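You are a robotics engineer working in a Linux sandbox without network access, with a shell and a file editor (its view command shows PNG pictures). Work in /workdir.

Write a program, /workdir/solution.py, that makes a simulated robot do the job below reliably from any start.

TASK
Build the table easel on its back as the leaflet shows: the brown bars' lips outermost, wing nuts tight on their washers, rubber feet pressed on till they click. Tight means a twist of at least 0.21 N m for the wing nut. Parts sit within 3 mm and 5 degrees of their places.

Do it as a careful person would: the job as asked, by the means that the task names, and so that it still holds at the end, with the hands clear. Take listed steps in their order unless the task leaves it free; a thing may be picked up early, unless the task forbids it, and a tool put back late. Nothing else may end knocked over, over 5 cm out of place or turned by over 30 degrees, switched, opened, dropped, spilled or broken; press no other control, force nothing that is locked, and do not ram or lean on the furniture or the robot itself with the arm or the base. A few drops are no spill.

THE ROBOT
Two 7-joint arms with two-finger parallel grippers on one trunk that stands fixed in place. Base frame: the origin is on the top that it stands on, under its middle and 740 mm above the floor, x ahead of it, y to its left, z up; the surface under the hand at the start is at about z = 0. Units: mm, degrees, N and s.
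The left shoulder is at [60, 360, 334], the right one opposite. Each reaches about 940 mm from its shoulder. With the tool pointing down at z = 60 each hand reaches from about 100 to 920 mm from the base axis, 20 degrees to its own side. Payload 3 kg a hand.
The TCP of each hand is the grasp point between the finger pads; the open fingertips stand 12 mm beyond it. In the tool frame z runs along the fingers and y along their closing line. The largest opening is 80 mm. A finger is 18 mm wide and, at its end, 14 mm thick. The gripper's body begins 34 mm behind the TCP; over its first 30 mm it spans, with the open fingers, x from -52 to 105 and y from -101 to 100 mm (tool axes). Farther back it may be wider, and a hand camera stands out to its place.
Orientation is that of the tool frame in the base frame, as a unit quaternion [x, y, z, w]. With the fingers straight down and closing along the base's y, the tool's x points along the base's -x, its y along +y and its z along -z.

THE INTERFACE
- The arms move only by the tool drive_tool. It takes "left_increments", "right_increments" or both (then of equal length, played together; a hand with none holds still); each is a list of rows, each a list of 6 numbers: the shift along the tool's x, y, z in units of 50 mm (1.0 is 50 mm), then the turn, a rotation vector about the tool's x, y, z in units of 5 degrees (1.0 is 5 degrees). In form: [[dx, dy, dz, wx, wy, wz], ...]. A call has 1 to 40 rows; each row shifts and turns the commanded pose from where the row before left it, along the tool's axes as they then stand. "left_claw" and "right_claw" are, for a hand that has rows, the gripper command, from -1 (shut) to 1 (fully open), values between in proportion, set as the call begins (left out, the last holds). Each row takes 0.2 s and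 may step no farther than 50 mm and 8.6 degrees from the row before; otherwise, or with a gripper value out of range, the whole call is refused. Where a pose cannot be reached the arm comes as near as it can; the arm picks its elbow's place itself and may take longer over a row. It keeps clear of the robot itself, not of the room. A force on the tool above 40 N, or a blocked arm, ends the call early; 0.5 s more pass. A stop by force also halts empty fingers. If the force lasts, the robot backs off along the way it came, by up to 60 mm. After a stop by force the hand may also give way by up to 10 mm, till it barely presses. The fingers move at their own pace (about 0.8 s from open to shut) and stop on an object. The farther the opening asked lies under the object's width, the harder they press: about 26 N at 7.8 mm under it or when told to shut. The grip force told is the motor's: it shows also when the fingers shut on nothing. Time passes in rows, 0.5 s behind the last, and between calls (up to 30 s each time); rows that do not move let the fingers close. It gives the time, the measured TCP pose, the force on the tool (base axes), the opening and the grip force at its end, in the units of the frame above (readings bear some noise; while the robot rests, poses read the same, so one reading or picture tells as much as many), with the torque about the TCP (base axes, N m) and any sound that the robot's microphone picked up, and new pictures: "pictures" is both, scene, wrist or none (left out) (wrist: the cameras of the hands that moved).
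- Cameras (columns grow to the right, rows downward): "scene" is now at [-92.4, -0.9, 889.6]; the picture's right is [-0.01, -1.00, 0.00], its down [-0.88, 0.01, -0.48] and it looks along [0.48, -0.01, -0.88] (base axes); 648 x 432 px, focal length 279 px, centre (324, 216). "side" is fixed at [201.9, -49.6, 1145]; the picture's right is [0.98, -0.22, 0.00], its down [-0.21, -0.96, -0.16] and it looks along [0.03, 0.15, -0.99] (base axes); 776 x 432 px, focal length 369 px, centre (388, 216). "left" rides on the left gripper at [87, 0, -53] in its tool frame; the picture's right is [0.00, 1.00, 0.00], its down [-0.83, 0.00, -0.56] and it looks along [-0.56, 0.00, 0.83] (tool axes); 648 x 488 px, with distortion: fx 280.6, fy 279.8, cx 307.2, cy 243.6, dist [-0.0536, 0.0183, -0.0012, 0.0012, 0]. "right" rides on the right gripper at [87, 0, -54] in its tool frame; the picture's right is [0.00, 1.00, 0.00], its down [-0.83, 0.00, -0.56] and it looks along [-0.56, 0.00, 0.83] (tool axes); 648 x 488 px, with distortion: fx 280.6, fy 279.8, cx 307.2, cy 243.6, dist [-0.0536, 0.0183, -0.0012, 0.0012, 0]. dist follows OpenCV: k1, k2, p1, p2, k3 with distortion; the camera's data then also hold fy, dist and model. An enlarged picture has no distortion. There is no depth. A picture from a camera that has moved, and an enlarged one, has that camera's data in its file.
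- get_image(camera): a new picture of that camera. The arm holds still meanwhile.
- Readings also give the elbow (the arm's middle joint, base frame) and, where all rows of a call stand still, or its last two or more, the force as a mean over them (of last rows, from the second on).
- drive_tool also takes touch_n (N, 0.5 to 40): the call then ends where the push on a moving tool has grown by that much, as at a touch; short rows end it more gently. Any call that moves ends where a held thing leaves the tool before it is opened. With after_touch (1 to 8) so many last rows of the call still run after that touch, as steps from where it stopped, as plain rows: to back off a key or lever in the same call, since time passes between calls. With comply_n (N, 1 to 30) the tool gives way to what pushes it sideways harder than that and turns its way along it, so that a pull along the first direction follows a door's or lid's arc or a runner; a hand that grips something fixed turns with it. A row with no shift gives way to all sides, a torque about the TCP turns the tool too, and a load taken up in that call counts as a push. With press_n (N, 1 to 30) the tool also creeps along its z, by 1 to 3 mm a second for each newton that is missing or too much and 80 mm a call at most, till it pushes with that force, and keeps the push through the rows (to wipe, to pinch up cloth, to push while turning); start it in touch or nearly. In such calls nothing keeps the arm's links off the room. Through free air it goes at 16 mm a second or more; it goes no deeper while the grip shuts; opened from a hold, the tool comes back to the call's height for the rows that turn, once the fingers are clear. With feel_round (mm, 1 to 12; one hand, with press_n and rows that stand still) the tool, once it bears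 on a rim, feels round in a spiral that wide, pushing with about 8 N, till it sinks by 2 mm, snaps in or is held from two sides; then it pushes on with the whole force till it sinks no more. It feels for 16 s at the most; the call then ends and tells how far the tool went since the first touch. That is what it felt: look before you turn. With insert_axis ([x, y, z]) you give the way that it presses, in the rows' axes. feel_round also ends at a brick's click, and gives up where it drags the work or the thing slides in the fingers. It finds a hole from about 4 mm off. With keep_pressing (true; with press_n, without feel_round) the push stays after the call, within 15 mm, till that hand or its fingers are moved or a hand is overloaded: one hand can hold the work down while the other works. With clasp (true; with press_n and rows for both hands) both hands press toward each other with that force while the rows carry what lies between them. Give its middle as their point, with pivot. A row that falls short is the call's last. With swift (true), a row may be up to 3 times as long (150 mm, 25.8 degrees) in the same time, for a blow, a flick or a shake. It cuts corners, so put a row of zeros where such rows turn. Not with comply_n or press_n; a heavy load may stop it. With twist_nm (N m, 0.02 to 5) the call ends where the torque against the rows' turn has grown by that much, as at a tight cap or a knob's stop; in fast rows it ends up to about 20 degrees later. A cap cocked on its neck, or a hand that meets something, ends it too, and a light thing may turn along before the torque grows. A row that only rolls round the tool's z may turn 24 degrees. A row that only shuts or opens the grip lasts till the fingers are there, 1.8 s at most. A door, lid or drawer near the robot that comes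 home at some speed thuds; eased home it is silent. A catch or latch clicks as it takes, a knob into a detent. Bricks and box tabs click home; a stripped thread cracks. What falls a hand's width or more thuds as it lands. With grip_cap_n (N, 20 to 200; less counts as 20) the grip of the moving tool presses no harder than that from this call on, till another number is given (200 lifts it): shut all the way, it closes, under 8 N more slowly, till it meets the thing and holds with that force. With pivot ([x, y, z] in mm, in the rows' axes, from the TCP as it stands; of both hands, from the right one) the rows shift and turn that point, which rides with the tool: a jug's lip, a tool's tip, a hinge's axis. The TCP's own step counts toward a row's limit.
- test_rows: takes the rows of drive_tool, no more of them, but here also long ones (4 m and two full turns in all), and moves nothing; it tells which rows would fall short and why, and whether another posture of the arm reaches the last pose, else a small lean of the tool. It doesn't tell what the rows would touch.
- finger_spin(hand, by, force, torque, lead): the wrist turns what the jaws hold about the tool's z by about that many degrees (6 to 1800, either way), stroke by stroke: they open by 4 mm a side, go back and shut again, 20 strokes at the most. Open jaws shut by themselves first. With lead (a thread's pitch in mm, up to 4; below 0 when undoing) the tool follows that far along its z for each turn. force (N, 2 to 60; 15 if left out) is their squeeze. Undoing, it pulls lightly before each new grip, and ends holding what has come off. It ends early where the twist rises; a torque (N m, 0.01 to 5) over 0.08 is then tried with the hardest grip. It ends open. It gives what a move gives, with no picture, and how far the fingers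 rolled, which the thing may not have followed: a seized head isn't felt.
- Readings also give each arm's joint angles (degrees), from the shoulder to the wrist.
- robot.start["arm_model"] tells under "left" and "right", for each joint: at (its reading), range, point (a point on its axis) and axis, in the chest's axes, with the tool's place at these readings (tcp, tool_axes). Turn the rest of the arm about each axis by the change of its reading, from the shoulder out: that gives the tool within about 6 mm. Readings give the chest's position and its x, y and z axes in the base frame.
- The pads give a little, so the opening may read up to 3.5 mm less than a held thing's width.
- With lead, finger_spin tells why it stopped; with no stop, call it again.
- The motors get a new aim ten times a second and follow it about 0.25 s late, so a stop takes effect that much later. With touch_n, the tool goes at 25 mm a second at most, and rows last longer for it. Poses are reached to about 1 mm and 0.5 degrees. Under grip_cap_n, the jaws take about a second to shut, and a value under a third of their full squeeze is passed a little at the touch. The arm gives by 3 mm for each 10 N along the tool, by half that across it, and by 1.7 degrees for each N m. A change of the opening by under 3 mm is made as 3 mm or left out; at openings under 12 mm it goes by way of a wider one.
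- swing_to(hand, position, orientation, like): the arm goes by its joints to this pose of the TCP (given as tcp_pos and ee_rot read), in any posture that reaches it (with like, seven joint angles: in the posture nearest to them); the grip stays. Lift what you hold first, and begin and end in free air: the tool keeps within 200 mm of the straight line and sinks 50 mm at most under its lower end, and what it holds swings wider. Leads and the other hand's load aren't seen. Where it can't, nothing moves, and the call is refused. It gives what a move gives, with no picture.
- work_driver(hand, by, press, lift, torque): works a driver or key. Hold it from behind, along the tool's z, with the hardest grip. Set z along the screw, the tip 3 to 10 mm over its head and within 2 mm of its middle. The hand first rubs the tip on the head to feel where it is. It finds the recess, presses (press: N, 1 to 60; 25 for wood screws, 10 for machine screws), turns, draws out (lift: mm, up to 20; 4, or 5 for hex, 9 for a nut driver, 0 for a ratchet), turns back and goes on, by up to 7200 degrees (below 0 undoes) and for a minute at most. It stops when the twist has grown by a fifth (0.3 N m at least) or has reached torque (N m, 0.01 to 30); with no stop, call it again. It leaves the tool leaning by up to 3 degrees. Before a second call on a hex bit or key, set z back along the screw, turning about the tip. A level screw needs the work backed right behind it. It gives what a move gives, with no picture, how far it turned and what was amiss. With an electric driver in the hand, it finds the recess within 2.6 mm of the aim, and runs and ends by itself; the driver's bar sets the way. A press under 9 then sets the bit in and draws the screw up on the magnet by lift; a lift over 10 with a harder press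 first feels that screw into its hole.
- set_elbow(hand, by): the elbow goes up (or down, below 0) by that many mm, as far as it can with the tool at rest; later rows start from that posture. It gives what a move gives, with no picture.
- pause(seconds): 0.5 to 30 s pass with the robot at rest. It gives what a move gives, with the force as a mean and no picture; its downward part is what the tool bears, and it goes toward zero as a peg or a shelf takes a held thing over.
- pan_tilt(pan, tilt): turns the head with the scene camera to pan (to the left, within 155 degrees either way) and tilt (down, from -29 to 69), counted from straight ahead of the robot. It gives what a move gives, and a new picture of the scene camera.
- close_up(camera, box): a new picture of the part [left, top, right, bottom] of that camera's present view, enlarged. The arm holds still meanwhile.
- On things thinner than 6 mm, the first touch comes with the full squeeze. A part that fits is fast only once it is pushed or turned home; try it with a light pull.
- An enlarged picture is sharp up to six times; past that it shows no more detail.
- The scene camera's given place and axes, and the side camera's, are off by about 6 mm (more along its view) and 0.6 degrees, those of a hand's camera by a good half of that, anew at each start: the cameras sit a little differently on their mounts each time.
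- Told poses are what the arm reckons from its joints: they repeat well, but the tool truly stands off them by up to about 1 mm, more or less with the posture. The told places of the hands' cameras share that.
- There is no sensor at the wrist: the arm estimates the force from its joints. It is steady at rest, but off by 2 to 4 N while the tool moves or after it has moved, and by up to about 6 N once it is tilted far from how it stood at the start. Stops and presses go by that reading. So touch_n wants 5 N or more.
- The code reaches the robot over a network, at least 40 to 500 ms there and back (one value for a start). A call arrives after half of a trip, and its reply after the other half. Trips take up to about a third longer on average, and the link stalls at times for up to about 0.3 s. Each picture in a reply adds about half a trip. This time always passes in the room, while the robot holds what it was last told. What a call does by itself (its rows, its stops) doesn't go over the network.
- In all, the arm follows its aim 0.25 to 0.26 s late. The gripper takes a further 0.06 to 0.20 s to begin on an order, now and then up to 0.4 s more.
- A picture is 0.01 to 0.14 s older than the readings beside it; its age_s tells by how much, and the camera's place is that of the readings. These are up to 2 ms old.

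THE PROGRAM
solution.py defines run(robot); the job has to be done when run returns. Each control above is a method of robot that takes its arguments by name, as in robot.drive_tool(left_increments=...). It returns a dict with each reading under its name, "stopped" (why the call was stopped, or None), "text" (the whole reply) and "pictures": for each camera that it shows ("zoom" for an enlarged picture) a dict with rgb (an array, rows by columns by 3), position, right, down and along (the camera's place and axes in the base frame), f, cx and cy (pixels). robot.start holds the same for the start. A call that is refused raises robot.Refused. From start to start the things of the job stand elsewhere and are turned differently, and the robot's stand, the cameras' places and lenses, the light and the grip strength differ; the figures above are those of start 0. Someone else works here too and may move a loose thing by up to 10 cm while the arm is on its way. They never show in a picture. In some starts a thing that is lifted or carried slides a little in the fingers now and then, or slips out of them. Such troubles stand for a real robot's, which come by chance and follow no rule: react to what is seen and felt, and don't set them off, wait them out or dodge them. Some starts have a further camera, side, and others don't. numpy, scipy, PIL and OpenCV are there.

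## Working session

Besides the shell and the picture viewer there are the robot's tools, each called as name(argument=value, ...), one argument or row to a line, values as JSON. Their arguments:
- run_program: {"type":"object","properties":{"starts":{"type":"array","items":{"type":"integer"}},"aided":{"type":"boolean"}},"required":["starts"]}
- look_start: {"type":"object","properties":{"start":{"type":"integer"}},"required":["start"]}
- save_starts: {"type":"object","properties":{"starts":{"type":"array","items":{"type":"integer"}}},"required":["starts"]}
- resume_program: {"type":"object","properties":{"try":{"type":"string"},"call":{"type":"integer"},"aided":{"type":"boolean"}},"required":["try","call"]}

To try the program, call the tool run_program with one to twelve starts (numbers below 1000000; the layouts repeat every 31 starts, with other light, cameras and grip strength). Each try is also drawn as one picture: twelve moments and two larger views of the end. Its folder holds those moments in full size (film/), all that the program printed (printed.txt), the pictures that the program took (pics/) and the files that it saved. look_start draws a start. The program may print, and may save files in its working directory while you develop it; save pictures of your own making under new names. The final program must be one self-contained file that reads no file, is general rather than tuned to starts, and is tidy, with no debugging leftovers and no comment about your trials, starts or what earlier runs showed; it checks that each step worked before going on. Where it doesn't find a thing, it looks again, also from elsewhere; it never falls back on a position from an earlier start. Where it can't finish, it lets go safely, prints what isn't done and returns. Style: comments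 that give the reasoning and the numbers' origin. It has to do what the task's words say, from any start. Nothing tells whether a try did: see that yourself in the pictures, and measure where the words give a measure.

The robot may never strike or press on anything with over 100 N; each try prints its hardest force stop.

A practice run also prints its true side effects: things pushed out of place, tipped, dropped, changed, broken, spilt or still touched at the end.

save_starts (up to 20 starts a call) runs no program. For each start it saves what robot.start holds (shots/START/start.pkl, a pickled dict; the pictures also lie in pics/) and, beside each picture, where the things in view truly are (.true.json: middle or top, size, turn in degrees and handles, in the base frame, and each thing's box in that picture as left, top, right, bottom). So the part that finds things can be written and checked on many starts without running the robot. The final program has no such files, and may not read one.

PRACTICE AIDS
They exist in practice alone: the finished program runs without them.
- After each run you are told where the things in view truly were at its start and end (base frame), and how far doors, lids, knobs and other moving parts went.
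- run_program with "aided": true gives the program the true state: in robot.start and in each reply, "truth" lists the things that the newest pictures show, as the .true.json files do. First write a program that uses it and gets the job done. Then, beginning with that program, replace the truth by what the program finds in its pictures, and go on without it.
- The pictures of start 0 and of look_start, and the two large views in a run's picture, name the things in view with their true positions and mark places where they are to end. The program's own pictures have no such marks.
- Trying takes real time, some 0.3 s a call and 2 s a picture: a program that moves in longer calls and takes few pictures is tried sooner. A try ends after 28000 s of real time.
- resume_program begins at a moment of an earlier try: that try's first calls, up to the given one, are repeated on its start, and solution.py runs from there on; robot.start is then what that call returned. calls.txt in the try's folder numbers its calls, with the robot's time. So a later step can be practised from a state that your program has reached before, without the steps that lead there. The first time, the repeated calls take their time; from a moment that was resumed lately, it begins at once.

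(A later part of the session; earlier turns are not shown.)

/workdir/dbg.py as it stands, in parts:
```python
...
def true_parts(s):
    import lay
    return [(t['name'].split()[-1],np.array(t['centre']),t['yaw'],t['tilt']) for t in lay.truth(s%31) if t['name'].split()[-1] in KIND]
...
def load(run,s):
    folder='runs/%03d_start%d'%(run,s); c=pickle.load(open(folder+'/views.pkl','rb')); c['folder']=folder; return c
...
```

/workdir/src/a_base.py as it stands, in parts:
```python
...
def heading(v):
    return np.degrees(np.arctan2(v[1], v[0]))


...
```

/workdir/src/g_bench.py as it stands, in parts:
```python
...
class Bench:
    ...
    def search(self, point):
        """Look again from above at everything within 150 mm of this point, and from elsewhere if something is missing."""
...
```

View /workdir/runs/042_start1009/film.png

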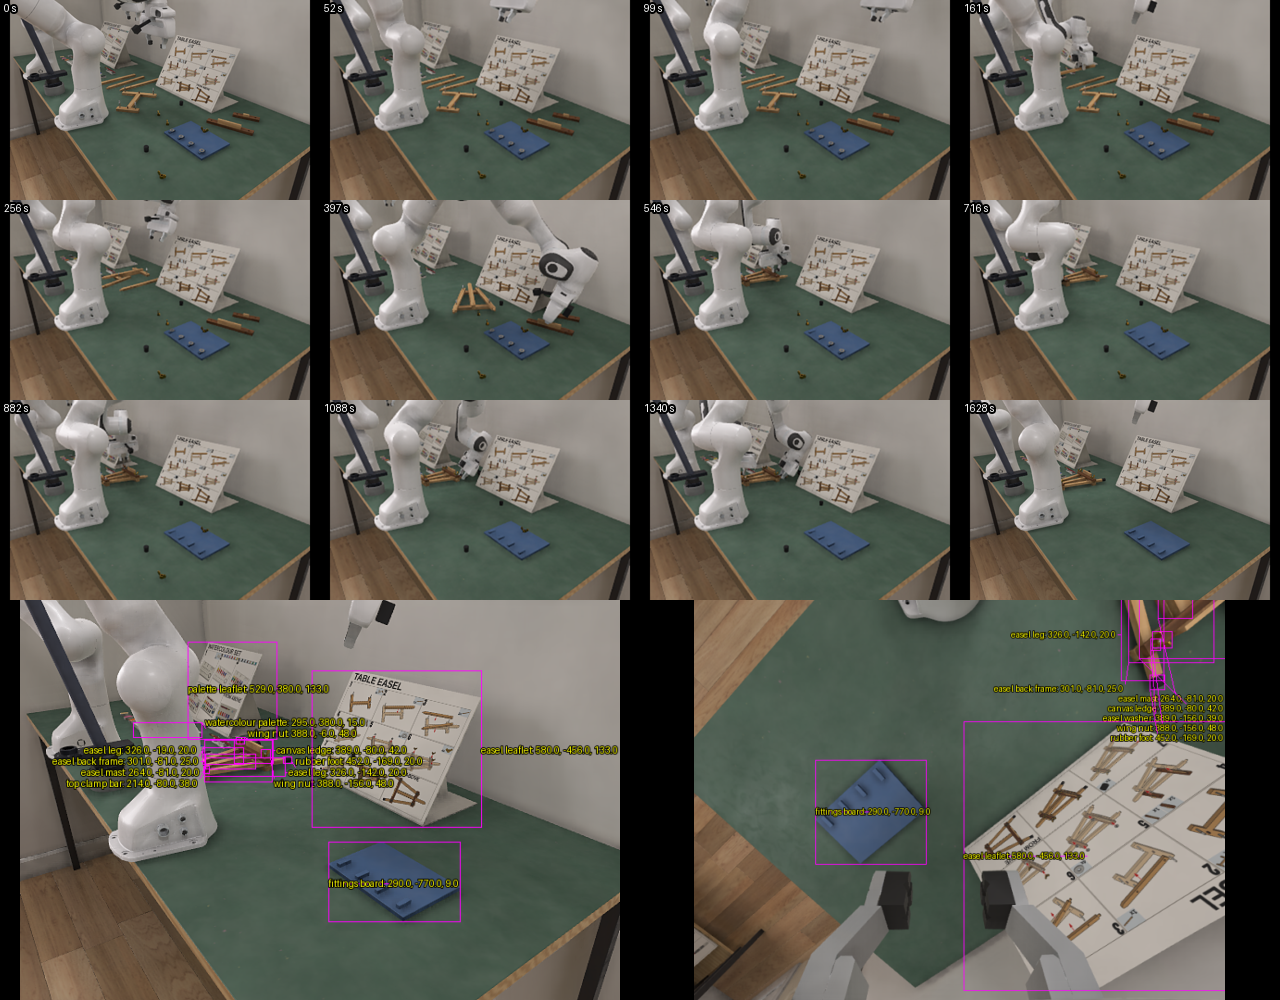

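```bash
cd /workdir; grep -E "on stud|through" runs/042_start1009/log.txt | cut -c1-120; echo; grep -E "on stud|through" runs/042_start1000/log.txt | cut -c1-120; echo; ./lg 042 1010 780 1100 170 | head -90
```

```text
432 556 on stud washer 1 [-0.62  0.18  0.52  0.    0.    0.  ] 1.00
432 556 through [-0.39  0.59] 0.78
458 592 on stud washer 2 [ 0.11 -0.38  0.61  0.    0.    0.  ] 1.00
458 592 through [-0.16  0.36] 0.80
486 627 on stud washer 3 [-0.21 -0.15  0.47  0.    0.    0.  ] 1.00
486 627 through [-0.16  0.26] 0.92
515 667 on stud washer 4 [-0.62  0.01  0.36  0.    0.    0.  ] 1.00
515 667 through [-0.05 -0.14] 0.96
532 693 on stud washer 1 [-0.59 -0.38  0.59  0.    0.    0.  ] 1.00
532 693 through [-0.39  0.55] 0.80
543 705 on stud nut 1 [-0.18 -0.18  0.65  0.    0.    0.27] 0.82
556 725 on stud nut 1 [0.5  1.85 0.16 0.   0.   0.83] 0.93
600 836 on stud nut 1 [-1.27 -2.1   0.55  0.    0.   19.44] 0.81
626 870 on stud washer 2 [-0.22  0.39  0.52  0.    0.    0.  ] 1.00
626 870 through [0.36 0.21] 0.86
637 882 on stud nut 2 [ 0.56  0.13  0.9   0.    0.   -0.15] 0.89
655 904 on stud nut 2 [ 0.64 -2.51  0.31  0.    0.    1.15] 0.96
701 1023 on stud nut 2 [ 1.64  1.07 -0.24  0.    0.   18.95] 0.81
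731 1066 on stud washer 3 [ 0.02 -0.18  0.54  0.    0.    0.  ] 1.00
731 1066 through [-0.2  -0.03] 0.81
742 1079 on stud nut 3 [-1.48 -0.16  0.48  0.    0.    0.03] 0.82
760 1101 on stud nut 3 [ 0.74  0.16  0.14  0.    0.   -0.48] 0.91
807 1222 on stud nut 3 [ 0.15 -0.59  0.02  0.    0.   22.46] 0.90
832 1257 on stud washer 4 [ 0.82 -0.09  0.49  0.    0.    0.  ] 1.00
832 1257 through [-0.1  -0.85] 0.87
841 1267 on stud nut 4 [-0.84 -0.02  0.45  0.    0.    0.37] 0.79
858 1286 on stud nut 4 [1.31 0.13 0.25 0.   0.   0.4 ] 0.82
905 1407 on stud nut 4 [-0.47 -0.23  0.16  0.    0.   21.3 ] 0.85

287 400 on stud washer 1 [-0.89 -0.14  0.54  0.    0.    0.  ] 1.00
287 400 through [ 0.47 -0.35] 0.79
311 427 on stud washer 2 [-0.52  1.89  0.64  0.    0.    0.  ] 0.95
311 427 through [ 0.14 -0.52] 0.77
337 461 on stud washer 3 [-0.94  0.04  0.47  0.    0.    0.  ] 0.98
337 461 through [0.44 0.39] 0.75
363 495 on stud washer 4 [-0.92  0.59  0.56  0.    0.    0.  ] 1.00
363 495 through [ 0.65 -0.19] 0.77
379 513 on stud washer 1 [-0.19  0.44  0.61  0.    0.    0.  ] 1.00
379 513 through [ 0.21 -0.42] 0.77
390 525 on stud nut 1 [-0.18 -0.    0.63  0.    0.    0.12] 0.87
410 552 on stud nut 1 [-0.5  -1.49  0.38  0.    0.    0.91] 0.92
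454 668 on stud nut 1 [-1.18 -1.21  0.53  0.    0.   20.06] 0.85
478 700 on stud washer 2 [-0.15  0.19  0.75  0.    0.    0.  ] 1.00
478 700 through [-0.14 -0.19] 0.87
489 712 on stud nut 2 [-0.34 -0.1   0.66  0.    0.    0.36] 0.88
516 744 on stud nut 2 [ 0.6  -0.48  0.74  0.    0.    0.62] 0.90
560 858 on stud nut 2 [-0.56  0.81  0.17  0.    0.   17.28] 0.82
604 913 on stud washer 3 [0.09 0.09 0.13 0.   0.   0.  ] 1.00
604 913 through [-0.11 -0.11] 0.83
614 925 on stud nut 3 [-0.21  0.29  0.76  0.    0.   -0.76] 0.90
630 960 on stud nut 3 [-0.51 -0.34  0.66  0.    0.    1.27] 0.83
674 1074 on stud nut 3 [ 0.06 -0.13  0.03  0.    0.   15.42] 0.85
765 1212 on stud washer 4 [-0.11 -0.14  0.7   0.    0.    0.  ] 1.00
765 1212 through [0.16 0.13] 0.83
794 1249 on stud nut 4 [ 0.07 -0.05  1.04  0.    0.   -0.13] 0.90
817 1280 on stud nut 4 [ 0.41  0.23  0.83  0.    0.   -0.93] 0.89
864 1405 on stud nut 4 [-0.56 -2.04  0.17  0.    0.   19.79] 0.82

783 1251 seen ['board'] [278 -750 10] 67 board 0.72 0 [278 -749.62 0] 0
796 1269 seen ['board'] [278 -749 10] 67 board 0.69 0 [278.49 -749.01 0] 0
802 1278 seen ['foot'] [306 58 10] 14 foot 0.6 87 [313.16 58.65 8.05] -179
815 1298 seen ['nut'] [307 571 10] 17 nut 0.41 114 [302.31 580.54 8.57] -71
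818 1298 move frame left [300 -200 0] -120.00 
824 1328 locate frame 0.86 [-0.7 0.15 -0]
828 1333 grip 21.7 18.5 25.5 [0.07 0.66 -0.4]
830 1334 in hand frame [-0.09 -0.29 -0.07 0.08 -0.31 0.15] 0.90
836 1345 set down frame [-0.03 0.25 0]
840 1349 locate frame 0.87 [0.28 -0.21 0]
849 1363 seen ['foot'] [304 59 10] 15 foot 0.7 87 [297.68 59.33 8.05] -3
866 1391 seen ['foot'] [304 58 10] 15 foot 0.54 87 [316.47 59.39 8.05] 176
867 1391 move frame left [300 -120 0] -149.99 
874 1412 locate frame 0.84 [-0.04 0.04 0]
878 1418 grip 21.7 18.5 25.5 [0.35 0.67 -0.1]
880 1419 in hand frame [-0.4 -0.31 0.08 -0.09 -0.33 0.11] 0.90
886 1428 set down frame [0.53 0.69 -0.17]
890 1432 locate frame 0.87 [0.81 0.1 0]
903 1452 seen ['frame'] [300 -125 10] 100 frame 0.76 0 [301.38 -120.2 0] 0
918 1473 seen ['board'] [278 -749 10] 67 board 0.72 0 [276.79 -749.42 0] 0
923 1478 seen ['board'] [278 -749 10] 67 board 0.73 0 [277.74 -750.39 0] 0
936 1496 seen ['board'] [278 -748 10] 67 board 0.7 0 [278.29 -749.06 0] 0
942 1503 seen ['foot'] [305 58 10] 14 foot 0.58 87 [312.42 58.97 8.05] -178
955 1522 seen ['nut'] [307 572 10] 17 nut 0.41 114 [303.09 581.09 8.57] -71
958 1522 TROUBLE no nut is to be seen
963 1544 locate frame 0.69 [-1.05 -0.06 0]
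964 1544 on stud nut 3 None 0.58
964 1544 STEP nut 3
979 1564 seen ['frame'] [301 -125 10] 100 frame 0.75 0 [301.63 -120.32 0] 0
994 1584 seen ['board'] [277 -747 10] 67 board 0.79 0 [276.79 -751.45 0] 0
995 1584 seen ['nut'] [79 -782 10] 17 nut 0.9 0 [81.07 -780.77 -0] 0
996 1584 seen ['nut'] [108 -643 10] 16 nut 0.9 0 [109.25 -642.45 -0] 0
997 1584 seen ['foot'] [52 -722 10] 13 foot 0.94 0 [52.62 -721.55 0] 0
998 1584 seen ['foot'] [107 -530 10] 13 foot 0.94 0 [108.7 -530.63 0] 0
1002 1591 fetch nut 3 right [109.25 -642.45 8.85] costs 2.0 0.4 5.1
1007 1601 seen ['nut'] [109 -642 9] 15 nut 0.84 0 [107.69 -642.26 -0] 0
1011 1606 grip 11.2 8.5 15.5 [0.41 -0.54 0.95]
1016 1616 in hand nut [0.59 -0.1 0.72 0.04 0.83 -0.27] 0.90
1017 1616 stud [-1.4 0.21] 0.82
1018 1616 on stud washer 3 [0.09 -0.19 0.65 0 0 0] 1.00
1018 1616 through [-0.17 -0.16] 0.76
1023 1623 depth 4.39 4.39 0 0
1025 1624 in hand nut [0.99 -0.02 1.14 -0.05 0.35 -0.1] 0.91
1029 1629 on stud nut 3 [0.35 0.31 0.68 0 0 -0.08] 0.86
1029 1629 STEP tightening nut 3
1034 1635 locate frame 0.75 [-1.38 0.27 0]
1037 1640 grip 17.3 15 22 [0.04 -0.04 1.17]
1046 1652 on stud nut 3 [-0.33 0.76 0.65 0 0 0.75] 0.90
1085 1766 stroke 0 90 STOP opening 11.1 torque 0.03 z 54.3
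1086 1767 stroke 90 105 STOP opening 11.4 torque 0.10 z 55.1
1087 1769 stroke 105 129 STOP opening 10.9 torque 0.01 z 55.9
1090 1772 on stud nut 3 [0.34 -0.35 0.56 0 0 13.47] 0.72
1092 1775 STEP nut 4
1092 1775 fetch nut 4 right [81.07 -780.77 8.85] costs 2.0 0.9 0.7
```

```bash
cd /workdir; cat lg; for s in 1010 1009 1003; do echo == $s; grep -E "stroke" runs/042_start$s/log.txt | sed -e 's/stopped in.*opening/STOP opening/' | awk '{print}' | grep -v None | cut -c1-140; done; ./sp 042 1010 1080 1092 420
```

```text
#!/bin/bash
# lg RUN START from to [width]
awk -v a=$3 -v b=$4 '$1>=a && $1<=b' runs/$1_start$2/log.txt | grep -v " tent \|calibrate\| stroke .* None " | sed -e 's/  */ /g; s/\[ /[/g; s/ \]/]/g; s/\. / /g; s/\.\]/]/g; s/stopped in row.*measured one/STOP/; s/\(\.[0-9][0-9]\)[0-9]*/\1/g' | cut -c1-${5:-150}
== 1010
584 874 stroke 0 13 STOP opening 11.2 torque 0.00 z 54.6
585 876 stroke 13 29 STOP opening 11.2 torque -0.10 z 55.3
586 878 stroke 29 47 STOP opening 10.7 torque -0.01 z 56.0
738 1182 stroke 0 167 STOP opening 11.1 torque 0.02 z 54.9
739 1183 stroke 167 182 STOP opening 10.8 torque 0.00 z 55.2
742 1191 stroke -20 17 STOP opening 11.2 torque 0.10 z 55.0
1085 1766 stroke 0 90 STOP opening 11.1 torque 0.03 z 54.3
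1086 1767 stroke 90 105 STOP opening 11.4 torque 0.10 z 55.1
1087 1769 stroke 105 129 STOP opening 10.9 torque 0.01 z 55.9
1185 1956 stroke 0 110 STOP opening 11.1 torque 0.16 z 54.3
1186 1957 stroke 110 123 STOP opening 11.1 torque 0.16 z 54.9
1187 1958 stroke 123 136 STOP opening 10.7 torque 0.09 z 55.5
== 1009
595 830 stroke 0 92 STOP opening 11.2 torque 0.16 z 54.2
596 831 stroke 92 108 STOP opening 11.5 torque 0.24 z 54.9
597 833 stroke 108 130 STOP opening 10.8 torque 0.24 z 55.4
694 1011 stroke 0 161 STOP opening 11.2 torque 0.05 z 54.3
695 1012 stroke 161 175 STOP opening 11.2 torque 0.15 z 55.0
698 1020 stroke -20 15 STOP opening 11.2 torque 0.08 z 54.0
802 1216 stroke 0 25 STOP opening 11.5 torque 0.08 z 53.3
803 1217 stroke 25 32 STOP opening 11.5 torque 0.03 z 54.1
804 1218 stroke 32 50 STOP opening 11.2 torque 0.00 z 54.4
900 1401 stroke 0 20 STOP opening 11.2 torque 0.08 z 54.3
901 1402 stroke 20 36 STOP opening 11.2 torque 0.01 z 55.1
902 1404 stroke 36 49 STOP opening 10.8 torque 0.09 z 55.3
== 1003
545 809 stroke 0 105 STOP opening 11.2 torque 0.00 z 54.8
546 811 stroke 105 119 STOP opening 11.2 torque -0.04 z 55.7
547 812 stroke 119 134 STOP opening 10.8 torque -0.02 z 56.2
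644 997 stroke 0 173 STOP opening 11.2 torque -0.14 z 54.2
647 1005 stroke -20 5 STOP opening 11.2 torque -0.11 z 54.5
648 1006 stroke 5 20 STOP opening 11.2 torque -0.09 z 55.0
754 1208 stroke 0 25 STOP opening 11.5 torque -0.09 z 54.2
755 1209 stroke 25 44 STOP opening 11.2 torque -0.03 z 54.8
756 1210 stroke 44 59 STOP opening 10.8 torque 0.01 z 55.7
874 1438 stroke 0 29 STOP opening 11.5 torque -0.03 z 54.3
875 1439 stroke 29 45 STOP opening 11.2 torque -0.11 z 55.3
876 1440 stroke 45 57 STOP opening 11.2 torque -0.08 z 55.6
1080 1751.1 {left_claw: -0.52,left: 14x} | l p[243.1,-196.5,75.9] F[0.1,0.4,1.4] M[0.04,0.12,0.11] o18.9 q[60,30,11,119,-11,32,107] 
1081 1752.8 {touch_n: 7,left: 5x} | l p[243.1,-196.5,53.9] F[0.7,0.5,0.7] M[-0.03,0.21,0.25] o18.9 q[61,33,11,118,-12,30,108] 
1082 1756.1 {twist_nm: 0.5,left_claw: -1,left: 11x} | l p[243.8,-196.5,53.5] F[1.6,3.9,4.2] M[0.02,0.21,0.18] o12.0 q[31,42,40,116,-44,38,-51] 
1083 1760.1 {left_claw: -0.52,left: 14x} | l p[242.7,-196.6,76.2] F[-1.5,0.7,0.6] M[0.04,-0.03,0.06] o19.0 q[62,30,9,119,-9,32,106] 
1084 1761.8 {touch_n: 7,left: 5x} | l p[243.3,-196.6,53] F[0.3,1.1,1.3] M[-0.11,0.13,0.03] o19.0 q[63,33,9,118,-10,30,107] 
1085 1765.5 {twist_nm: 0.5,left_claw: -1,left: 11x} | l p[243.7,-197,54.3] F[-0.7,0.4,1.4] M[-0.15,0.1,0.03] o11.1 q[45,36,26,117,-30,33,30]  / stopped in row 8 (left hand): the torque grew by the amount asked; 
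1086 1767.0 {twist_nm: 0.5,left_claw: -1,left: 6x} | l p[243.4,-196.5,55.1] F[-0.3,-0.8,2] M[-0.03,0.19,0.1] o11.4 q[42,37,29,117,-32,34,16]  / stopped in row 5 (left hand): the torque grew by the amount asked; 
1087 1768.6 {twist_nm: 0.5,left_claw: -1,left: 6x} | l p[243.4,-195.7,55.9] F[-0.6,-0.2,1.2] M[0.04,0.11,0.01] o10.9 q[38,38,33,117,-36,35,-5]  / stopped in row 5 (left hand): the torque grew by the amount asked; 
1088 1770.7 {left_claw: -0.52,left: 6x} | l p[243.5,-195.7,91.4] F[-0.2,1,0.5] M[-0.17,0.07,0] o18.9 q[36,34,36,118,-33,38,-7] 
1089 1772.0 pause {seconds: 0.6} 
1090 1772.0 close_up {camera: left,box: [238,226,382,335]} | l pNone FNone MNone oNone q[] 
1091 1773.4 {right_claw: -0.22,right: 1x} | r p[452.7,-130,28.4] F[2.1,-0.6,2.4] M[0.09,-0.06,-0.01] o31.4 q[24,46,3,100,6,87,7] 
1092 1774.7 {right: 3x} | r p[452.7,-130.3,83] F[2,-0.9,1.7] M[0.13,-0.1,-0.12] o31.4 q[24,39,4,102,6,92,7] 
```

```bash
cd /workdir; grep -hE "seen \['board'\]" runs/03[4-9]*/log.txt runs/04*/log.txt | sed -E 's/.* board ([0-9.]+) .*/\1/' | sort -n | awk '{a[NR]=$1} END{print NR; for(i=1;i<=40;i++) printf "%s ",a[i]; print ""; print a[int(NR/2)]}'; grep -E "seen \['board'\]" runs/042_start1010/log.txt | cut -c1-120; cat sh.py; cat dbg.py | head -60
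```

```text
168
0.44 0.54 0.58 0.66 0.67 0.67 0.68 0.68 0.68 0.69 0.69 0.69 0.69 0.7 0.7 0.7 0.7 0.71 0.71 0.71 0.71 0.71 0.71 0.71 0.72 0.72 0.72 0.72 0.72 0.72 0.73 0.73 0.73 0.73 0.73 0.73 0.73 0.73 0.73 0.74 
0.81
41 57 seen ['board'] [ 277. -748.   10.] 67 board 0.74 0 [ 276.64 -749.05    0.  ] 0
47 63 seen ['board'] [ 278. -750.   10.] 67 board 0.73 0 [ 277.44 -750.08    0.  ] 0
64 90 seen ['board'] [ 279. -749.   10.] 67 board 0.67 0 [ 278.73 -750.09    0.  ] 0
778 1246 seen ['board'] [ 278. -748.   10.] 67 board 0.76 0 [ 276.94 -749.27    0.  ] 0
783 1251 seen ['board'] [ 278. -750.   10.] 67 board 0.72 0 [ 278.   -749.62    0.  ] 0
796 1269 seen ['board'] [ 278. -749.   10.] 67 board 0.69 0 [ 278.49 -749.01    0.  ] 0
918 1473 seen ['board'] [ 278. -749.   10.] 67 board 0.72 0 [ 276.79 -749.42    0.  ] 0
923 1478 seen ['board'] [ 278. -749.   10.] 67 board 0.73 0 [ 277.74 -750.39    0.  ] 0
936 1496 seen ['board'] [ 278. -748.   10.] 67 board 0.7 0 [ 278.29 -749.06    0.  ] 0
994 1584 seen ['board'] [ 277. -747.   10.] 67 board 0.79 0 [ 276.79 -751.45    0.  ] 0
# python sh.py RUN START n1 n2 ... : tagged views with the fitted edges (red) ; -0 prefix shows the expected pose
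from dbg import *
import sys
c=load(int(sys.argv[1]),int(sys.argv[2])); ims=[]
for a in sys.argv[3:]:
    if a.startswith('w='): continue
    n=int(a.strip('er')); D=[d for d in c['views'] if d['n']==n]; d=D[0]; v=view_of(d,c['folder']); items=[]
    for d in D:
        if 'kind' in d and 'r' not in a:
            T=d['T0'] if 'e' in a or d['T1'] is None else d['T1']
            sh=SHAPES[d['kind']] if d['kind']!='frame' else [easel(k) for k in range(20) if len(easel(k).solids)==d['count']][0]
            items.append((sh,T))
    im=overlay(v,items); cv2.putText(im,'%s %s %.2f'%(a,d['name'],d.get('score',0)),(8,28),0,.9,(0,255,255),2); ims.append(im)
w=[int(a[2:]) for a in sys.argv if a.startswith('w=')]
grid(ims,min(len(ims),3 if len(ims)!=4 else 2),w=w[0] if w else 480)
import pickle,glob,json,os,time
exec(''.join(open(f).read() for f in sorted(glob.glob('src/*.py'))))
np.set_printoptions(precision=2,suppress=True,linewidth=200)
def overlay(view,items,k=1,reach=1.0):
    im=cv2.resize(view.rgb.astype(np.uint8)[...,::-1].copy(),None,fx=k,fy=k,interpolation=cv2.INTER_CUBIC)
    for shape,T in items:
        P,found,n,sc,w=find_edges(view,shape,T,reach); P=shape.point[P]
        for p,f,ww in zip(view.project(carry(T,P)),found,w):
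            cv2.circle(im,tuple(((p+.5)*k*8-4).astype(int)),8,(0,0,255) if ww>.3 else (255,0,255),-1,cv2.LINE_AA,3)
    return im
def grid(ims,cols,out='pics/a.png',w=None):
    if w: ims=[cv2.resize(i,(w,w*3//4),interpolation=cv2.INTER_AREA) for i in ims]
    ims=list(ims)
    while len(ims)%cols: ims.append(ims[0]*0)
    cv2.imwrite(out,np.vstack([np.hstack(ims[i:i+cols]) for i in range(0,len(ims),cols)]))


LEVEL=1
def note(*a,level=1):
    if level<=LEVEL: print(*a)
def tag(*a,**k): pass
@lru_cache(None)
def pic_index(folder):
    ns=[int(l.split()[0]) for l in open(folder+'/spy.txt') if ' close_up ' in l[:30] and 'REFUSED' not in l]
    return dict(zip(ns,sorted(glob.glob(folder+'/pics/*_zoom.png'),key=lambda f:int(os.path.basename(f).split('_')[0]))))
def pic_of(d,folder):
    return pic_index(folder)[d['n']]
KIND={'frame':'frame','leg':'leg','mast':'mast','ledge':'ledge','bar':'bar','washer':'washer','nut':'nut','foot':'foot','board':'board'}
def true_parts(s):
    import lay
    return [(t['name'].split()[-1],np.array(t['centre']),t['yaw'],t['tilt']) for t in lay.truth(s%31) if t['name'].split()[-1] in KIND]
def view_of(d,folder):
    v=View.__new__(View); v.rgb=cv2.imread(pic_of(d,folder))[...,::-1].astype(np.float32); v.size=np.array(v.rgb.shape[1::-1])
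    for k in ('tool','T','opening','mat','f','centre'): setattr(v,k,d[k])
    v.hiders=[carry(v.tool,s) for s in hand_solids(v.opening)]; v.inked=lru_cache(None)(lambda name: v.ink(cv2.GaussianBlur(v.rgb,(0,0),0.8),name)); v.d=d; v.hiders=d.get('hiders',v.hiders); v.known=d.get("known",[]); v.screens=d.get("screens",[]); v.blob=d.get('blob')
    return v
def load(run,s):
    folder='runs/%03d_start%d'%(run,s); c=pickle.load(open(folder+'/views.pkl','rb')); c['folder']=folder; return c
def old_views(s):
    c=pickle.load(open(f'runs/023_start{s}/cap.pkl','rb')); FX=pickle.load(open('seat023.pkl','rb')); out=[]
    for d in c['survey']:
        T=d['told']; pic=dict(rgb=d['rgb'],f=d['f'][0],cx=d['centre'][0]+.5,cy=d['centre'][1]+.5,right=T[:3,0],down=T[:3,1],along=T[:3,2])
        v=View(pic,d['tool'][:3,3],d['opening'],MOUNT@FX[s,d['hand']],None); v.who=d['hand']; out.append(v)
    for v in out: v.mat=mat_colour([u for u in out if u.who==v.who][-1].rgb)
    return out
```

```bash
cd /workdir; cat > t53.py <<'EOF'
from dbg import *
import re
rows=[]
for f in sorted(glob.glob('runs/03[4-9]*/views.pkl')+glob.glob('runs/04[02]*/views.pkl')):
    m=re.search(r'(\d+)_start(\d+)',f); run,s=int(m[1]),int(m[2])
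    try: c=pickle.load(open(f,'rb'))
    except Exception: continue
    B=[t for t in true_parts(s) if t[0]=='board']
    for d in c['views']:
        if d['name']=='clue' and d.get('kind')=='board' and d['n']<130 and B:
            T=d['T1']; rows.append((round(d['score'],2),run,s,d['n'],np.round(T[:2,3]-B[0][1][:2],1),round((heading(T[:,0])-B[0][2]+90)%180-90,1)))
for r in sorted(rows,key=lambda r:r[0])[:45]: print(*r)
print(len(rows))
EOF
timeout 500 python t53.py
```

```text
NOYAW 25 {'name': 'light switch rocker', 'centre': [736.0, -636.0, 403.0], 'handles': [[737.0, -636.0, 383.0]], 'moves': 'turns', 'axis': [0.0, -1.0, 0.0], 'pivot': [737.0, -636.0, 403.0], 'now': 7.0, 'shut_open': [-7.0, 7.0]}
NOYAW 25 {'name': 'second light switch rocker', 'centre': [736.0, -663.0, 403.0], 'handles': [[737.0, -663.0, 383.0]], 'moves': 'turns', 'axis': [0.0, -1.0, 0.0], 'pivot': [737.0, -663.0, 403.0], 'now': 7.0, 'shut_open': [-7.0, 7.0]}
NOYAW 25 {'name': 'light switch rocker', 'centre': [736.0, -636.0, 403.0], 'handles': [[737.0, -636.0, 383.0]], 'moves': 'turns', 'axis': [0.0, -1.0, 0.0], 'pivot': [737.0, -636.0, 403.0], 'now': 7.0, 'shut_open': [-7.0, 7.0], 'box': [516, 11, 531, 25]}
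NOYAW 25 {'name': 'second light switch rocker', 'centre': [736.0, -663.0, 403.0], 'handles': [[737.0, -663.0, 383.0]], 'moves': 'turns', 'axis': [0.0, -1.0, 0.0], 'pivot': [737.0, -663.0, 403.0], 'now': 7.0, 'shut_open': [-7.0, 7.0], 'box': [523, 11, 541, 31]}
NOYAW 25 {'name': 'light switch rocker', 'centre': [736.0, -636.0, 403.0], 'handles': [[737.0, -636.0, 383.0]], 'moves': 'turns', 'axis': [0.0, -1.0, 0.0], 'pivot': [737.0, -636.0, 403.0], 'now': 7.0, 'shut_open': [-7.0, 7.0]}
NOYAW 25 {'name': 'second light switch rocker', 'centre': [736.0, -663.0, 403.0], 'handles': [[737.0, -663.0, 383.0]], 'moves': 'turns', 'axis': [0.0, -1.0, 0.0], 'pivot': [737.0, -663.0, 403.0], 'now': 7.0, 'shut_open': [-7.0, 7.0]}
NOYAW 25 {'name': 'light switch rocker', 'centre': [736.0, -636.0, 403.0], 'handles': [[737.0, -636.0, 383.0]], 'moves': 'turns', 'axis': [0.0, -1.0, 0.0], 'pivot': [737.0, -636.0, 403.0], 'now': 7.0, 'shut_open': [-7.0, 7.0]}
NOYAW 25 {'name': 'second light switch rocker', 'centre': [736.0, -663.0, 403.0], 'handles': [[737.0, -663.0, 383.0]], 'moves': 'turns', 'axis': [0.0, -1.0, 0.0], 'pivot': [737.0, -663.0, 403.0], 'now': 7.0, 'shut_open': [-7.0, 7.0]}
NOYAW 25 {'name': 'light switch rocker', 'centre': [736.0, -636.0, 403.0], 'handles': [[737.0, -636.0, 383.0]], 'moves': 'turns', 'axis': [0.0, -1.0, 0.0], 'pivot': [737.0, -636.0, 403.0], 'now': 7.0, 'shut_open': [-7.0, 7.0]}
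NOYAW 25 {'name': 'second light switch rocker', 'centre': [736.0, -663.0, 403.0], 'handles': [[737.0, -663.0, 383.0]], 'moves': 'turns', 'axis': [0.0, -1.0, 0.0], 'pivot': [737.0, -663.0, 403.0], 'now': 7.0, 'shut_open': [-7.0, 7.0]}
NOYAW 25 {'name': 'light switch rocker', 'centre': [736.0, -636.0, 403.0], 'handles': [[737.0, -636.0, 383.0]], 'moves': 'turns', 'axis': [0.0, -1.0, 0.0], 'pivot': [737.0, -636.0, 403.0], 'now': 7.0, 'shut_open': [-7.0, 7.0], 'box': [516, 11, 531, 25]}
NOYAW 25 {'name': 'second light switch rocker', 'centre': [736.0, -663.0, 403.0], 'handles': [[737.0, -663.0, 383.0]], 'moves': 'turns', 'axis': [0.0, -1.0, 0.0], 'pivot': [737.0, -663.0, 403.0], 'now': 7.0, 'shut_open': [-7.0, 7.0], 'box': [523, 11, 541, 31]}
NOYAW 25 {'name': 'light switch rocker', 'centre': [736.0, -636.0, 403.0], 'handles': [[737.0, -636.0, 383.0]], 'moves': 'turns', 'axis': [0.0, -1.0, 0.0], 'pivot': [737.0, -636.0, 403.0], 'now': 7.0, 'shut_open': [-7.0, 7.0]}
NOYAW 25 {'name': 'second light switch rocker', 'centre': [736.0, -663.0, 403.0], 'handles': [[737.0, -663.0, 383.0]], 'moves': 'turns', 'axis': [0.0, -1.0, 0.0], 'pivot': [737.0, -663.0, 403.0], 'now': 7.0, 'shut_open': [-7.0, 7.0]}
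NOYAW 25 {'name': 'light switch rocker', 'centre': [736.0, -636.0, 403.0], 'handles': [[737.0, -636.0, 383.0]], 'moves': 'turns', 'axis': [0.0, -1.0, 0.0], 'pivot': [737.0, -636.0, 403.0], 'now': 7.0, 'shut_open': [-7.0, 7.0]}
NOYAW 25 {'name': 'second light switch rocker', 'centre': [736.0, -663.0, 403.0], 'handles': [[737.0, -663.0, 383.0]], 'moves': 'turns', 'axis': [0.0, -1.0, 0.0], 'pivot': [737.0, -663.0, 403.0], 'now': 7.0, 'shut_open': [-7.0, 7.0]}
0.82 34 211 27 [-0.9 -1.7] -0.2
0.82 35 242 31 [-2.5 -1.1] -0.3
0.88 36 255 34 [-1.6  0.2] -0.1
0.96 40 279 33 [-1.1  0.3] -0.2
4
```

```bash
cd /workdir; for a in "1000 60 100" "1003 250 290" "1009 145 185" "1010 160 200" "1011 625 660" "1011 925 960" "1004 640 700"; do echo "== $a"; ./lg 042 $a 150 | head -14; done
```

```text
== 1000 60 100
65 122 set down frame [1.06 0.16 -0.43]
69 126 locate frame 0.88 [1.09 0.14 0]
69 126 fetch mast left [427.54 504.6 6] costs 0.8 0.0 0.7
74 132 locate mast 1.00 [0.22 0.44 -0]
78 137 TROUBLE something was in the fingers' way
86 144 seen ['mast', 'leg'] [346 500 10] 79 mast 0.91 0 [380.85 486.36 0] 0
87 144 seen ['leg'] [401 373 10] 75 leg 0.91 0 [425.31 372.06 0] 0
88 144 seen ['leg'] [386 422 10] 75 leg 0.91 0 [411.39 422.4 0] 0
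89 144 seen ['foot'] [303 609 10] 15 foot 0.61 87 [310.72 609.84 8.05] -178
89 144 STEP mast
89 144 fetch mast left [345.37 498.5 6] costs 0.8 3.0 0.7
97 159 locate mast 1.00 [0.12 0.1 0]
== 1003 250 290
252 358 laid ledge [0.43 -0.37 0.91 -0.01 -0.21 0.06] 1.4 0.65
252 358 STEP top bar
252 358 fetch top bar right [553.05 -791.12 12] costs 0.4 0.1 0.7
257 370 locate bar 1.00 [-3.65 1.1 0]
261 375 grip 0.0 20.5 27.5 [-0.6 0.22 -1]
261 375 TROUBLE the fingers did not close on the part as they should
269 384 seen ['bar'] [498 -770 10] 36 bar 0.94 0 [497.96 -770.2 0] 0
269 384 STEP top bar
269 384 fetch top bar right [497.96 -770.2 12] costs 0.8 0.2 0.3
274 394 locate bar 0.96 [-1.89 -0.14 -0]
278 399 grip 23.4 20.5 27.5 [-0.47 0.24 -0.25]
280 401 in hand bar [-0.59 -0.18 0.17 0.14 -0.25 -0.13] 0.92
== 1009 145 185
146 209 locate frame 0.84 [0.85 0.42 0]
146 209 fetch first leg right [367.7 -113.9 6] costs 0.0 0.1 0.1
153 222 locate leg 1.00 [1.02 -0.03 0]
157 227 grip 0.0 14.5 21.5 [0.87 0.61 0.8]
157 227 TROUBLE the fingers did not close on the part as they should
164 235 locate frame 0.91 [1 -0.17 0]
166 235 seen ['leg'] [307 -78 10] 75 leg 0.84 0 [331.18 -72.75 0] 0
167 235 seen ['leg'] [417 -192 10] 75 leg 0.91 0 [441.79 -191.77 0] 0
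169 235 seen ['foot'] [305 58 10] 15 foot 0.57 87 [317.2 59.26 8.05] 176
176 242 seen ['foot'] [305 59 10] 15 foot 0.57 87 [312.02 59.12 8.05] -179
185 250 seen ['foot'] [305 59 10] 15 foot 0.44 87 [295.47 62.12 8.05] -19
185 250 STEP first leg
185 250 move frame right [350 -400 0] 59.99 
== 1010 160 200
163 246 locate frame 0.89 [-0.64 -0.57 0]
163 246 fetch first leg right [423.65 -117.79 6] costs 0.0 0.1 0.1
170 264 locate leg 1.00 [-1.25 0.11 0]
174 269 TROUBLE something was in the fingers' way
181 276 locate frame 0.85 [0.81 0.05 0]
183 276 seen ['leg'] [342 -77 10] 75 leg 0.91 0 [366.99 -78.99 0] 0
184 276 seen ['leg'] [320 -177 10] 68 leg 0.82 0 [330.86 -175.14 0] 0
186 276 seen ['foot'] [304 59 10] 15 foot 0.51 87 [311.79 59.16 8.05] -177
192 284 seen ['foot'] [305 59 10] 15 foot 0.68 87 [313.93 59.17 8.05] -178
200 291 seen ['foot'] [107 -531 10] 16 foot 0.92 0 [107.19 -529.94 0] 0
== 1011 625 660
632 995 seen ['nut'] [633 -173 9] 15 nut 0.75 0 [631.73 -173.2 -0] 0
636 1002 grip 0.0 0.5 34.5 [-0.26 0.33 0.07]
636 1002 TROUBLE the fingers did not close on the part as they should
648 1015 seen ['nut'] [634 -165 10] 17 nut 0.92 0 [631.23 -165.57 -0] 0
649 1015 seen ['foot'] [328 -88 10] 13 foot 0.94 87 [334.64 -96.46 8.05] 125
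650 1015 STEP nut 3
650 1015 move nut right [455.65 -175.45 0] 180.0 makeshift 36/-36 slack 0
658 1031 seen ['nut'] [631 -166 9] 15 nut 0.78 0 [630.43 -165.74 -0] 0
== 1011 925 960
932 1536 seen ['foot'] [329 -88 9] 15 foot 0.9 87 [335.14 -96.89 8.05] 125
936 1540 TROUBLE something was in the fingers' way
946 1559 seen ['board'] [254 -176 10] 67 board 0.78 0 [253.37 -176.87 0] 0
948 1559 seen ['foot'] [328 -87 10] 13 foot 0.94 87 [334.64 -96.1 8.05] 126
948 1559 STEP foot 1
948 1559 move foot right [407.53 121.72 8.05] 180.0 makeshift 25/0 slack 0
953 1573 seen ['foot'] [329 -88 9] 15 foot 0.94 87 [335.21 -96.73 8.05] 126
957 1578 grip 20.0 0.5 28.5 [0.43 0.32 0.7]
== 1004 640 700
645 1139 set down frame [-0.07 0.44 -0.03]
649 1144 locate frame 0.90 [0.08 0.76 -0]
649 1144 fetch nut 3 right [284.23 -429.46 8.85] costs 3.6 1.4 0.5
654 1158 seen ['nut'] [284 -429 9] 15 nut 0.82 0 [285.78 -429.39 -0] 0
658 1164 grip 10.4 8.5 15.5 [0.32 0.09 1]
661 1172 TROUBLE the nut 3 has slid too far in the fingers
666 1181 set down nut [0.31 -0.38 4.43]
670 1186 seen ['nut'] [269 -33 9] 15 nut 0.84 0 [278.21 -32.82 -0] 0
670 1186 STEP nut 3
670 1186 fetch nut 3 left [278.21 -32.82 8.85] costs 0.0 0.2 0.2
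681 1204 seen ['nut'] [278 -33 9] 15 nut 0.87 0 [278.52 -33.18 -0] 0
685 1210 grip 12.4 8.5 15.5 [0.18 0.38 -0.5]
690 1216 in hand nut [0.2 0.16 0.36 -0.08 -3.19 0.48] 0.66
691 1216 stud [-0.36 0.16] 0.77
```

```bash
cd /workdir; cat > t53.py <<'EOF'
from dbg import *
import re
rows=[]
for f in sorted(glob.glob('runs/03[4-9]*/views.pkl')+glob.glob('runs/04[02]*/views.pkl')):
    m=re.search(r'(\d+)_start(\d+)',f); run,s=int(m[1]),int(m[2])
    try: c=pickle.load(open(f,'rb'))
    except Exception: continue
    D=[d for d in c['views'] if d['name']=='clue' and d.get('kind')=='board']
    if not D: continue
    if min(d['score'] for d in D)<0.76:
        print(run,s,' | '.join('%d %.2f %d,%d %d'%(d['n'],d['score'],*d['T1'][:2,3].round(),round(heading(d['T1'][:,0]))%180) for d in D[:7]))
EOF
timeout 500 python t53.py; grep -E "board|foot" runs/042_start1011/log.txt | cut -c1-140 | head -30; ./sp 042 1011 930 937 300
```

```text
34 199 31 0.77 321,-544 85 | 243 0.58 321,-547 85 | 248 0.54 321,-545 85 | 267 0.44 321,-545 85
35 218 37 0.77 287,-567 90 | 227 0.73 288,-569 89 | 237 0.75 287,-568 90 | 243 0.82 289,-568 90
35 227 32 0.82 291,-267 94 | 515 0.74 297,-279 79 | 523 0.74 297,-282 79 | 529 0.72 298,-280 79 | 640 0.77 297,-279 79 | 953 0.73 298,-280 79 | 961 0.77 297,-279 79
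35 236 32 0.71 243,-176 107 | 38 0.70 244,-175 107 | 43 0.66 244,-176 108 | 62 0.70 243,-175 107 | 693 0.73 257,-177 104 | 701 0.74 256,-177 104 | 707 0.73 257,-176 104
35 240 33 0.71 325,-244 110 | 38 0.71 324,-244 110 | 47 0.67 325,-244 110 | 61 0.68 326,-247 110 | 66 0.68 326,-244 110 | 821 0.73 325,-244 110 | 826 0.74 324,-244 110
36 264 34 0.77 294,-221 90 | 1204 0.72 294,-222 90 | 1211 0.72 292,-221 90 | 1217 0.71 293,-220 90
36 266 41 0.69 276,-749 83 | 47 0.92 276,-750 83
36 267 32 0.78 241,-178 107 | 785 0.76 255,-178 105 | 794 0.87 255,-177 105
40 295 34 0.81 292,-220 90 | 866 0.74 294,-214 94 | 875 0.71 296,-213 94 | 881 0.73 296,-215 94
40 300 35 0.82 315,-575 93 | 233 0.73 315,-574 93 | 244 0.86 315,-575 93 | 262 0.85 315,-575 93
40 301 31 0.79 286,-375 91 | 387 0.74 304,-371 91 | 396 0.74 304,-370 91 | 403 0.70 304,-371 91 | 439 0.75 304,-371 91 | 449 0.84 304,-371 91
42 1009 40 0.74 292,-769 90 | 47 0.84 292,-770 90
42 1010 41 0.74 277,-749 82 | 47 0.73 277,-750 83 | 64 0.67 279,-750 83 | 778 0.76 277,-749 82 | 783 0.72 278,-750 83 | 796 0.69 278,-749 83 | 918 0.72 277,-749 83
42 1011 32 0.72 243,-176 107 | 38 0.79 244,-177 107 | 946 0.78 253,-177 104
32 37 seen ['board'] [ 244. -176.   10.] 67 board 0.72 0 [ 242.79 -175.91    0.  ] 0
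38 45 seen ['board'] [ 245. -179.   10.] 67 board 0.79 0 [ 243.72 -176.81    0.  ] 0
47 45 seen ['foot'] [ 418. -272.   10.] 14 foot 0.93 0 [ 416.04 -272.62    0.  ] 0
52 56 seen ['foot'] [260. -70.  10.] 13 foot 0.89 0 [265.39 -74.34   9.  ] 0
649 1015 seen ['foot'] [328. -88.  10.] 13 foot 0.94 87 [334.64 -96.46   8.05] 125
897 1478 STEP foot 1
924 1518 fetch foot 1 left [328.87 -88.31   8.57] costs 0.5 0.3 0.9
932 1536 seen ['foot'] [329. -88.   9.] 15 foot 0.9 87 [335.14 -96.89   8.05] 125
946 1559 seen ['board'] [ 254. -176.   10.] 67 board 0.78 0 [ 253.37 -176.87    0.  ] 0
948 1559 seen ['foot'] [328. -87.  10.] 13 foot 0.94 87 [334.64 -96.1    8.05] 126
948 1559 STEP foot 1
948 1559 move foot right [407.53 121.72   8.05] 180.0 makeshift 25/0 slack 0
953 1573 seen ['foot'] [329. -88.   9.] 15 foot 0.94 87 [335.21 -96.73   8.05] 126
963 1587 set down foot [ 0.21 -0.21 -0.5 ]
967 1591 seen ['foot'] [398. 122.   9.] 15 foot 0.94 87 [407.84 121.1    8.05] -180
967 1591 fetch foot 1 left [397.86 121.09   8.57] costs 0.5 1.0 0.9
980 1612 seen ['foot'] [398. 121.   9.] 15 foot 0.93 87 [408.37 120.03   8.05] 180
996 1631 in hand foot [-0.19 -0.07 -0.55 -0.15 -0.59  0.  ] 0.81
1020 1679 STEP foot 2
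1043 1717 fetch foot 2 right [ 416.04 -272.62   10.  ] costs 0.9 0.0 1.7
1048 1725 seen ['foot'] [ 416. -273.   10.] 15 foot 0.96 0 [ 415.54 -273.04    0.  ] 0
1057 1740 in hand foot [ 0.08  0.04  0.35  0.07  0.21 -0.  ] 0.97
930 1534.4 {left_claw: -0.2,left: 1x} | l p[321.3,-81.6,66.1] F[1,-1.1,-0.1] M[0.36,-0.01,0.19] o31.2 q[65,24,-9,144,-18,-8,-159] 
931 1535.6 pause {seconds: 0.6} 
932 1535.6 close_up {camera: left,box: [239,220,384,329]} | l pNone FNone MNone oNone q[] 
933 1535.6 test_rows {left: 1x} | l pNone FNone MNone oNone q[] every row is in reach
934 1536.7 {left_claw: -0.2,left: 1x} | l p[325.4,-83.3,45.5] F[0.1,-2.4,-1] M[0.3,0.07,0.34] o31.2 q[65,28,-9,142,-19,-10,-158] 
935 1538.9 {touch_n: 7,left: 8x} | l p[325.9,-83.5,23.4] F[-0.3,-1.7,-0.8] M[0.29,-0.07,0.37] o31.3 q[66,32,-10,141,-19,-13,-158]  / stopped in row 8 (left hand): the force on the tool changed by as much as was asked; the commanded pose now lies on the rows line,as far along as the tool got
936 1540.0 {touch_n: 7,left: 2x} | l p[325.8,-83.4,23.4] F[-1,-2.7,1] M[0.43,0.02,0.36] o31.3 q[66,32,-10,141,-19,-13,-158]  / stopped in row 2 (left hand): the force on the tool changed by as much as was asked; the commanded pose now lies on the rows line,as far along as the tool got
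937 1541.0 {left_claw: -0.02,left: 1x} | l p[325.8,-83.4,23.6] F[-1,-2.4,1.2] M[0.43,-0.02,0.43] o39.2 q[66,32,-10,141,-19,-13,-158] 
```

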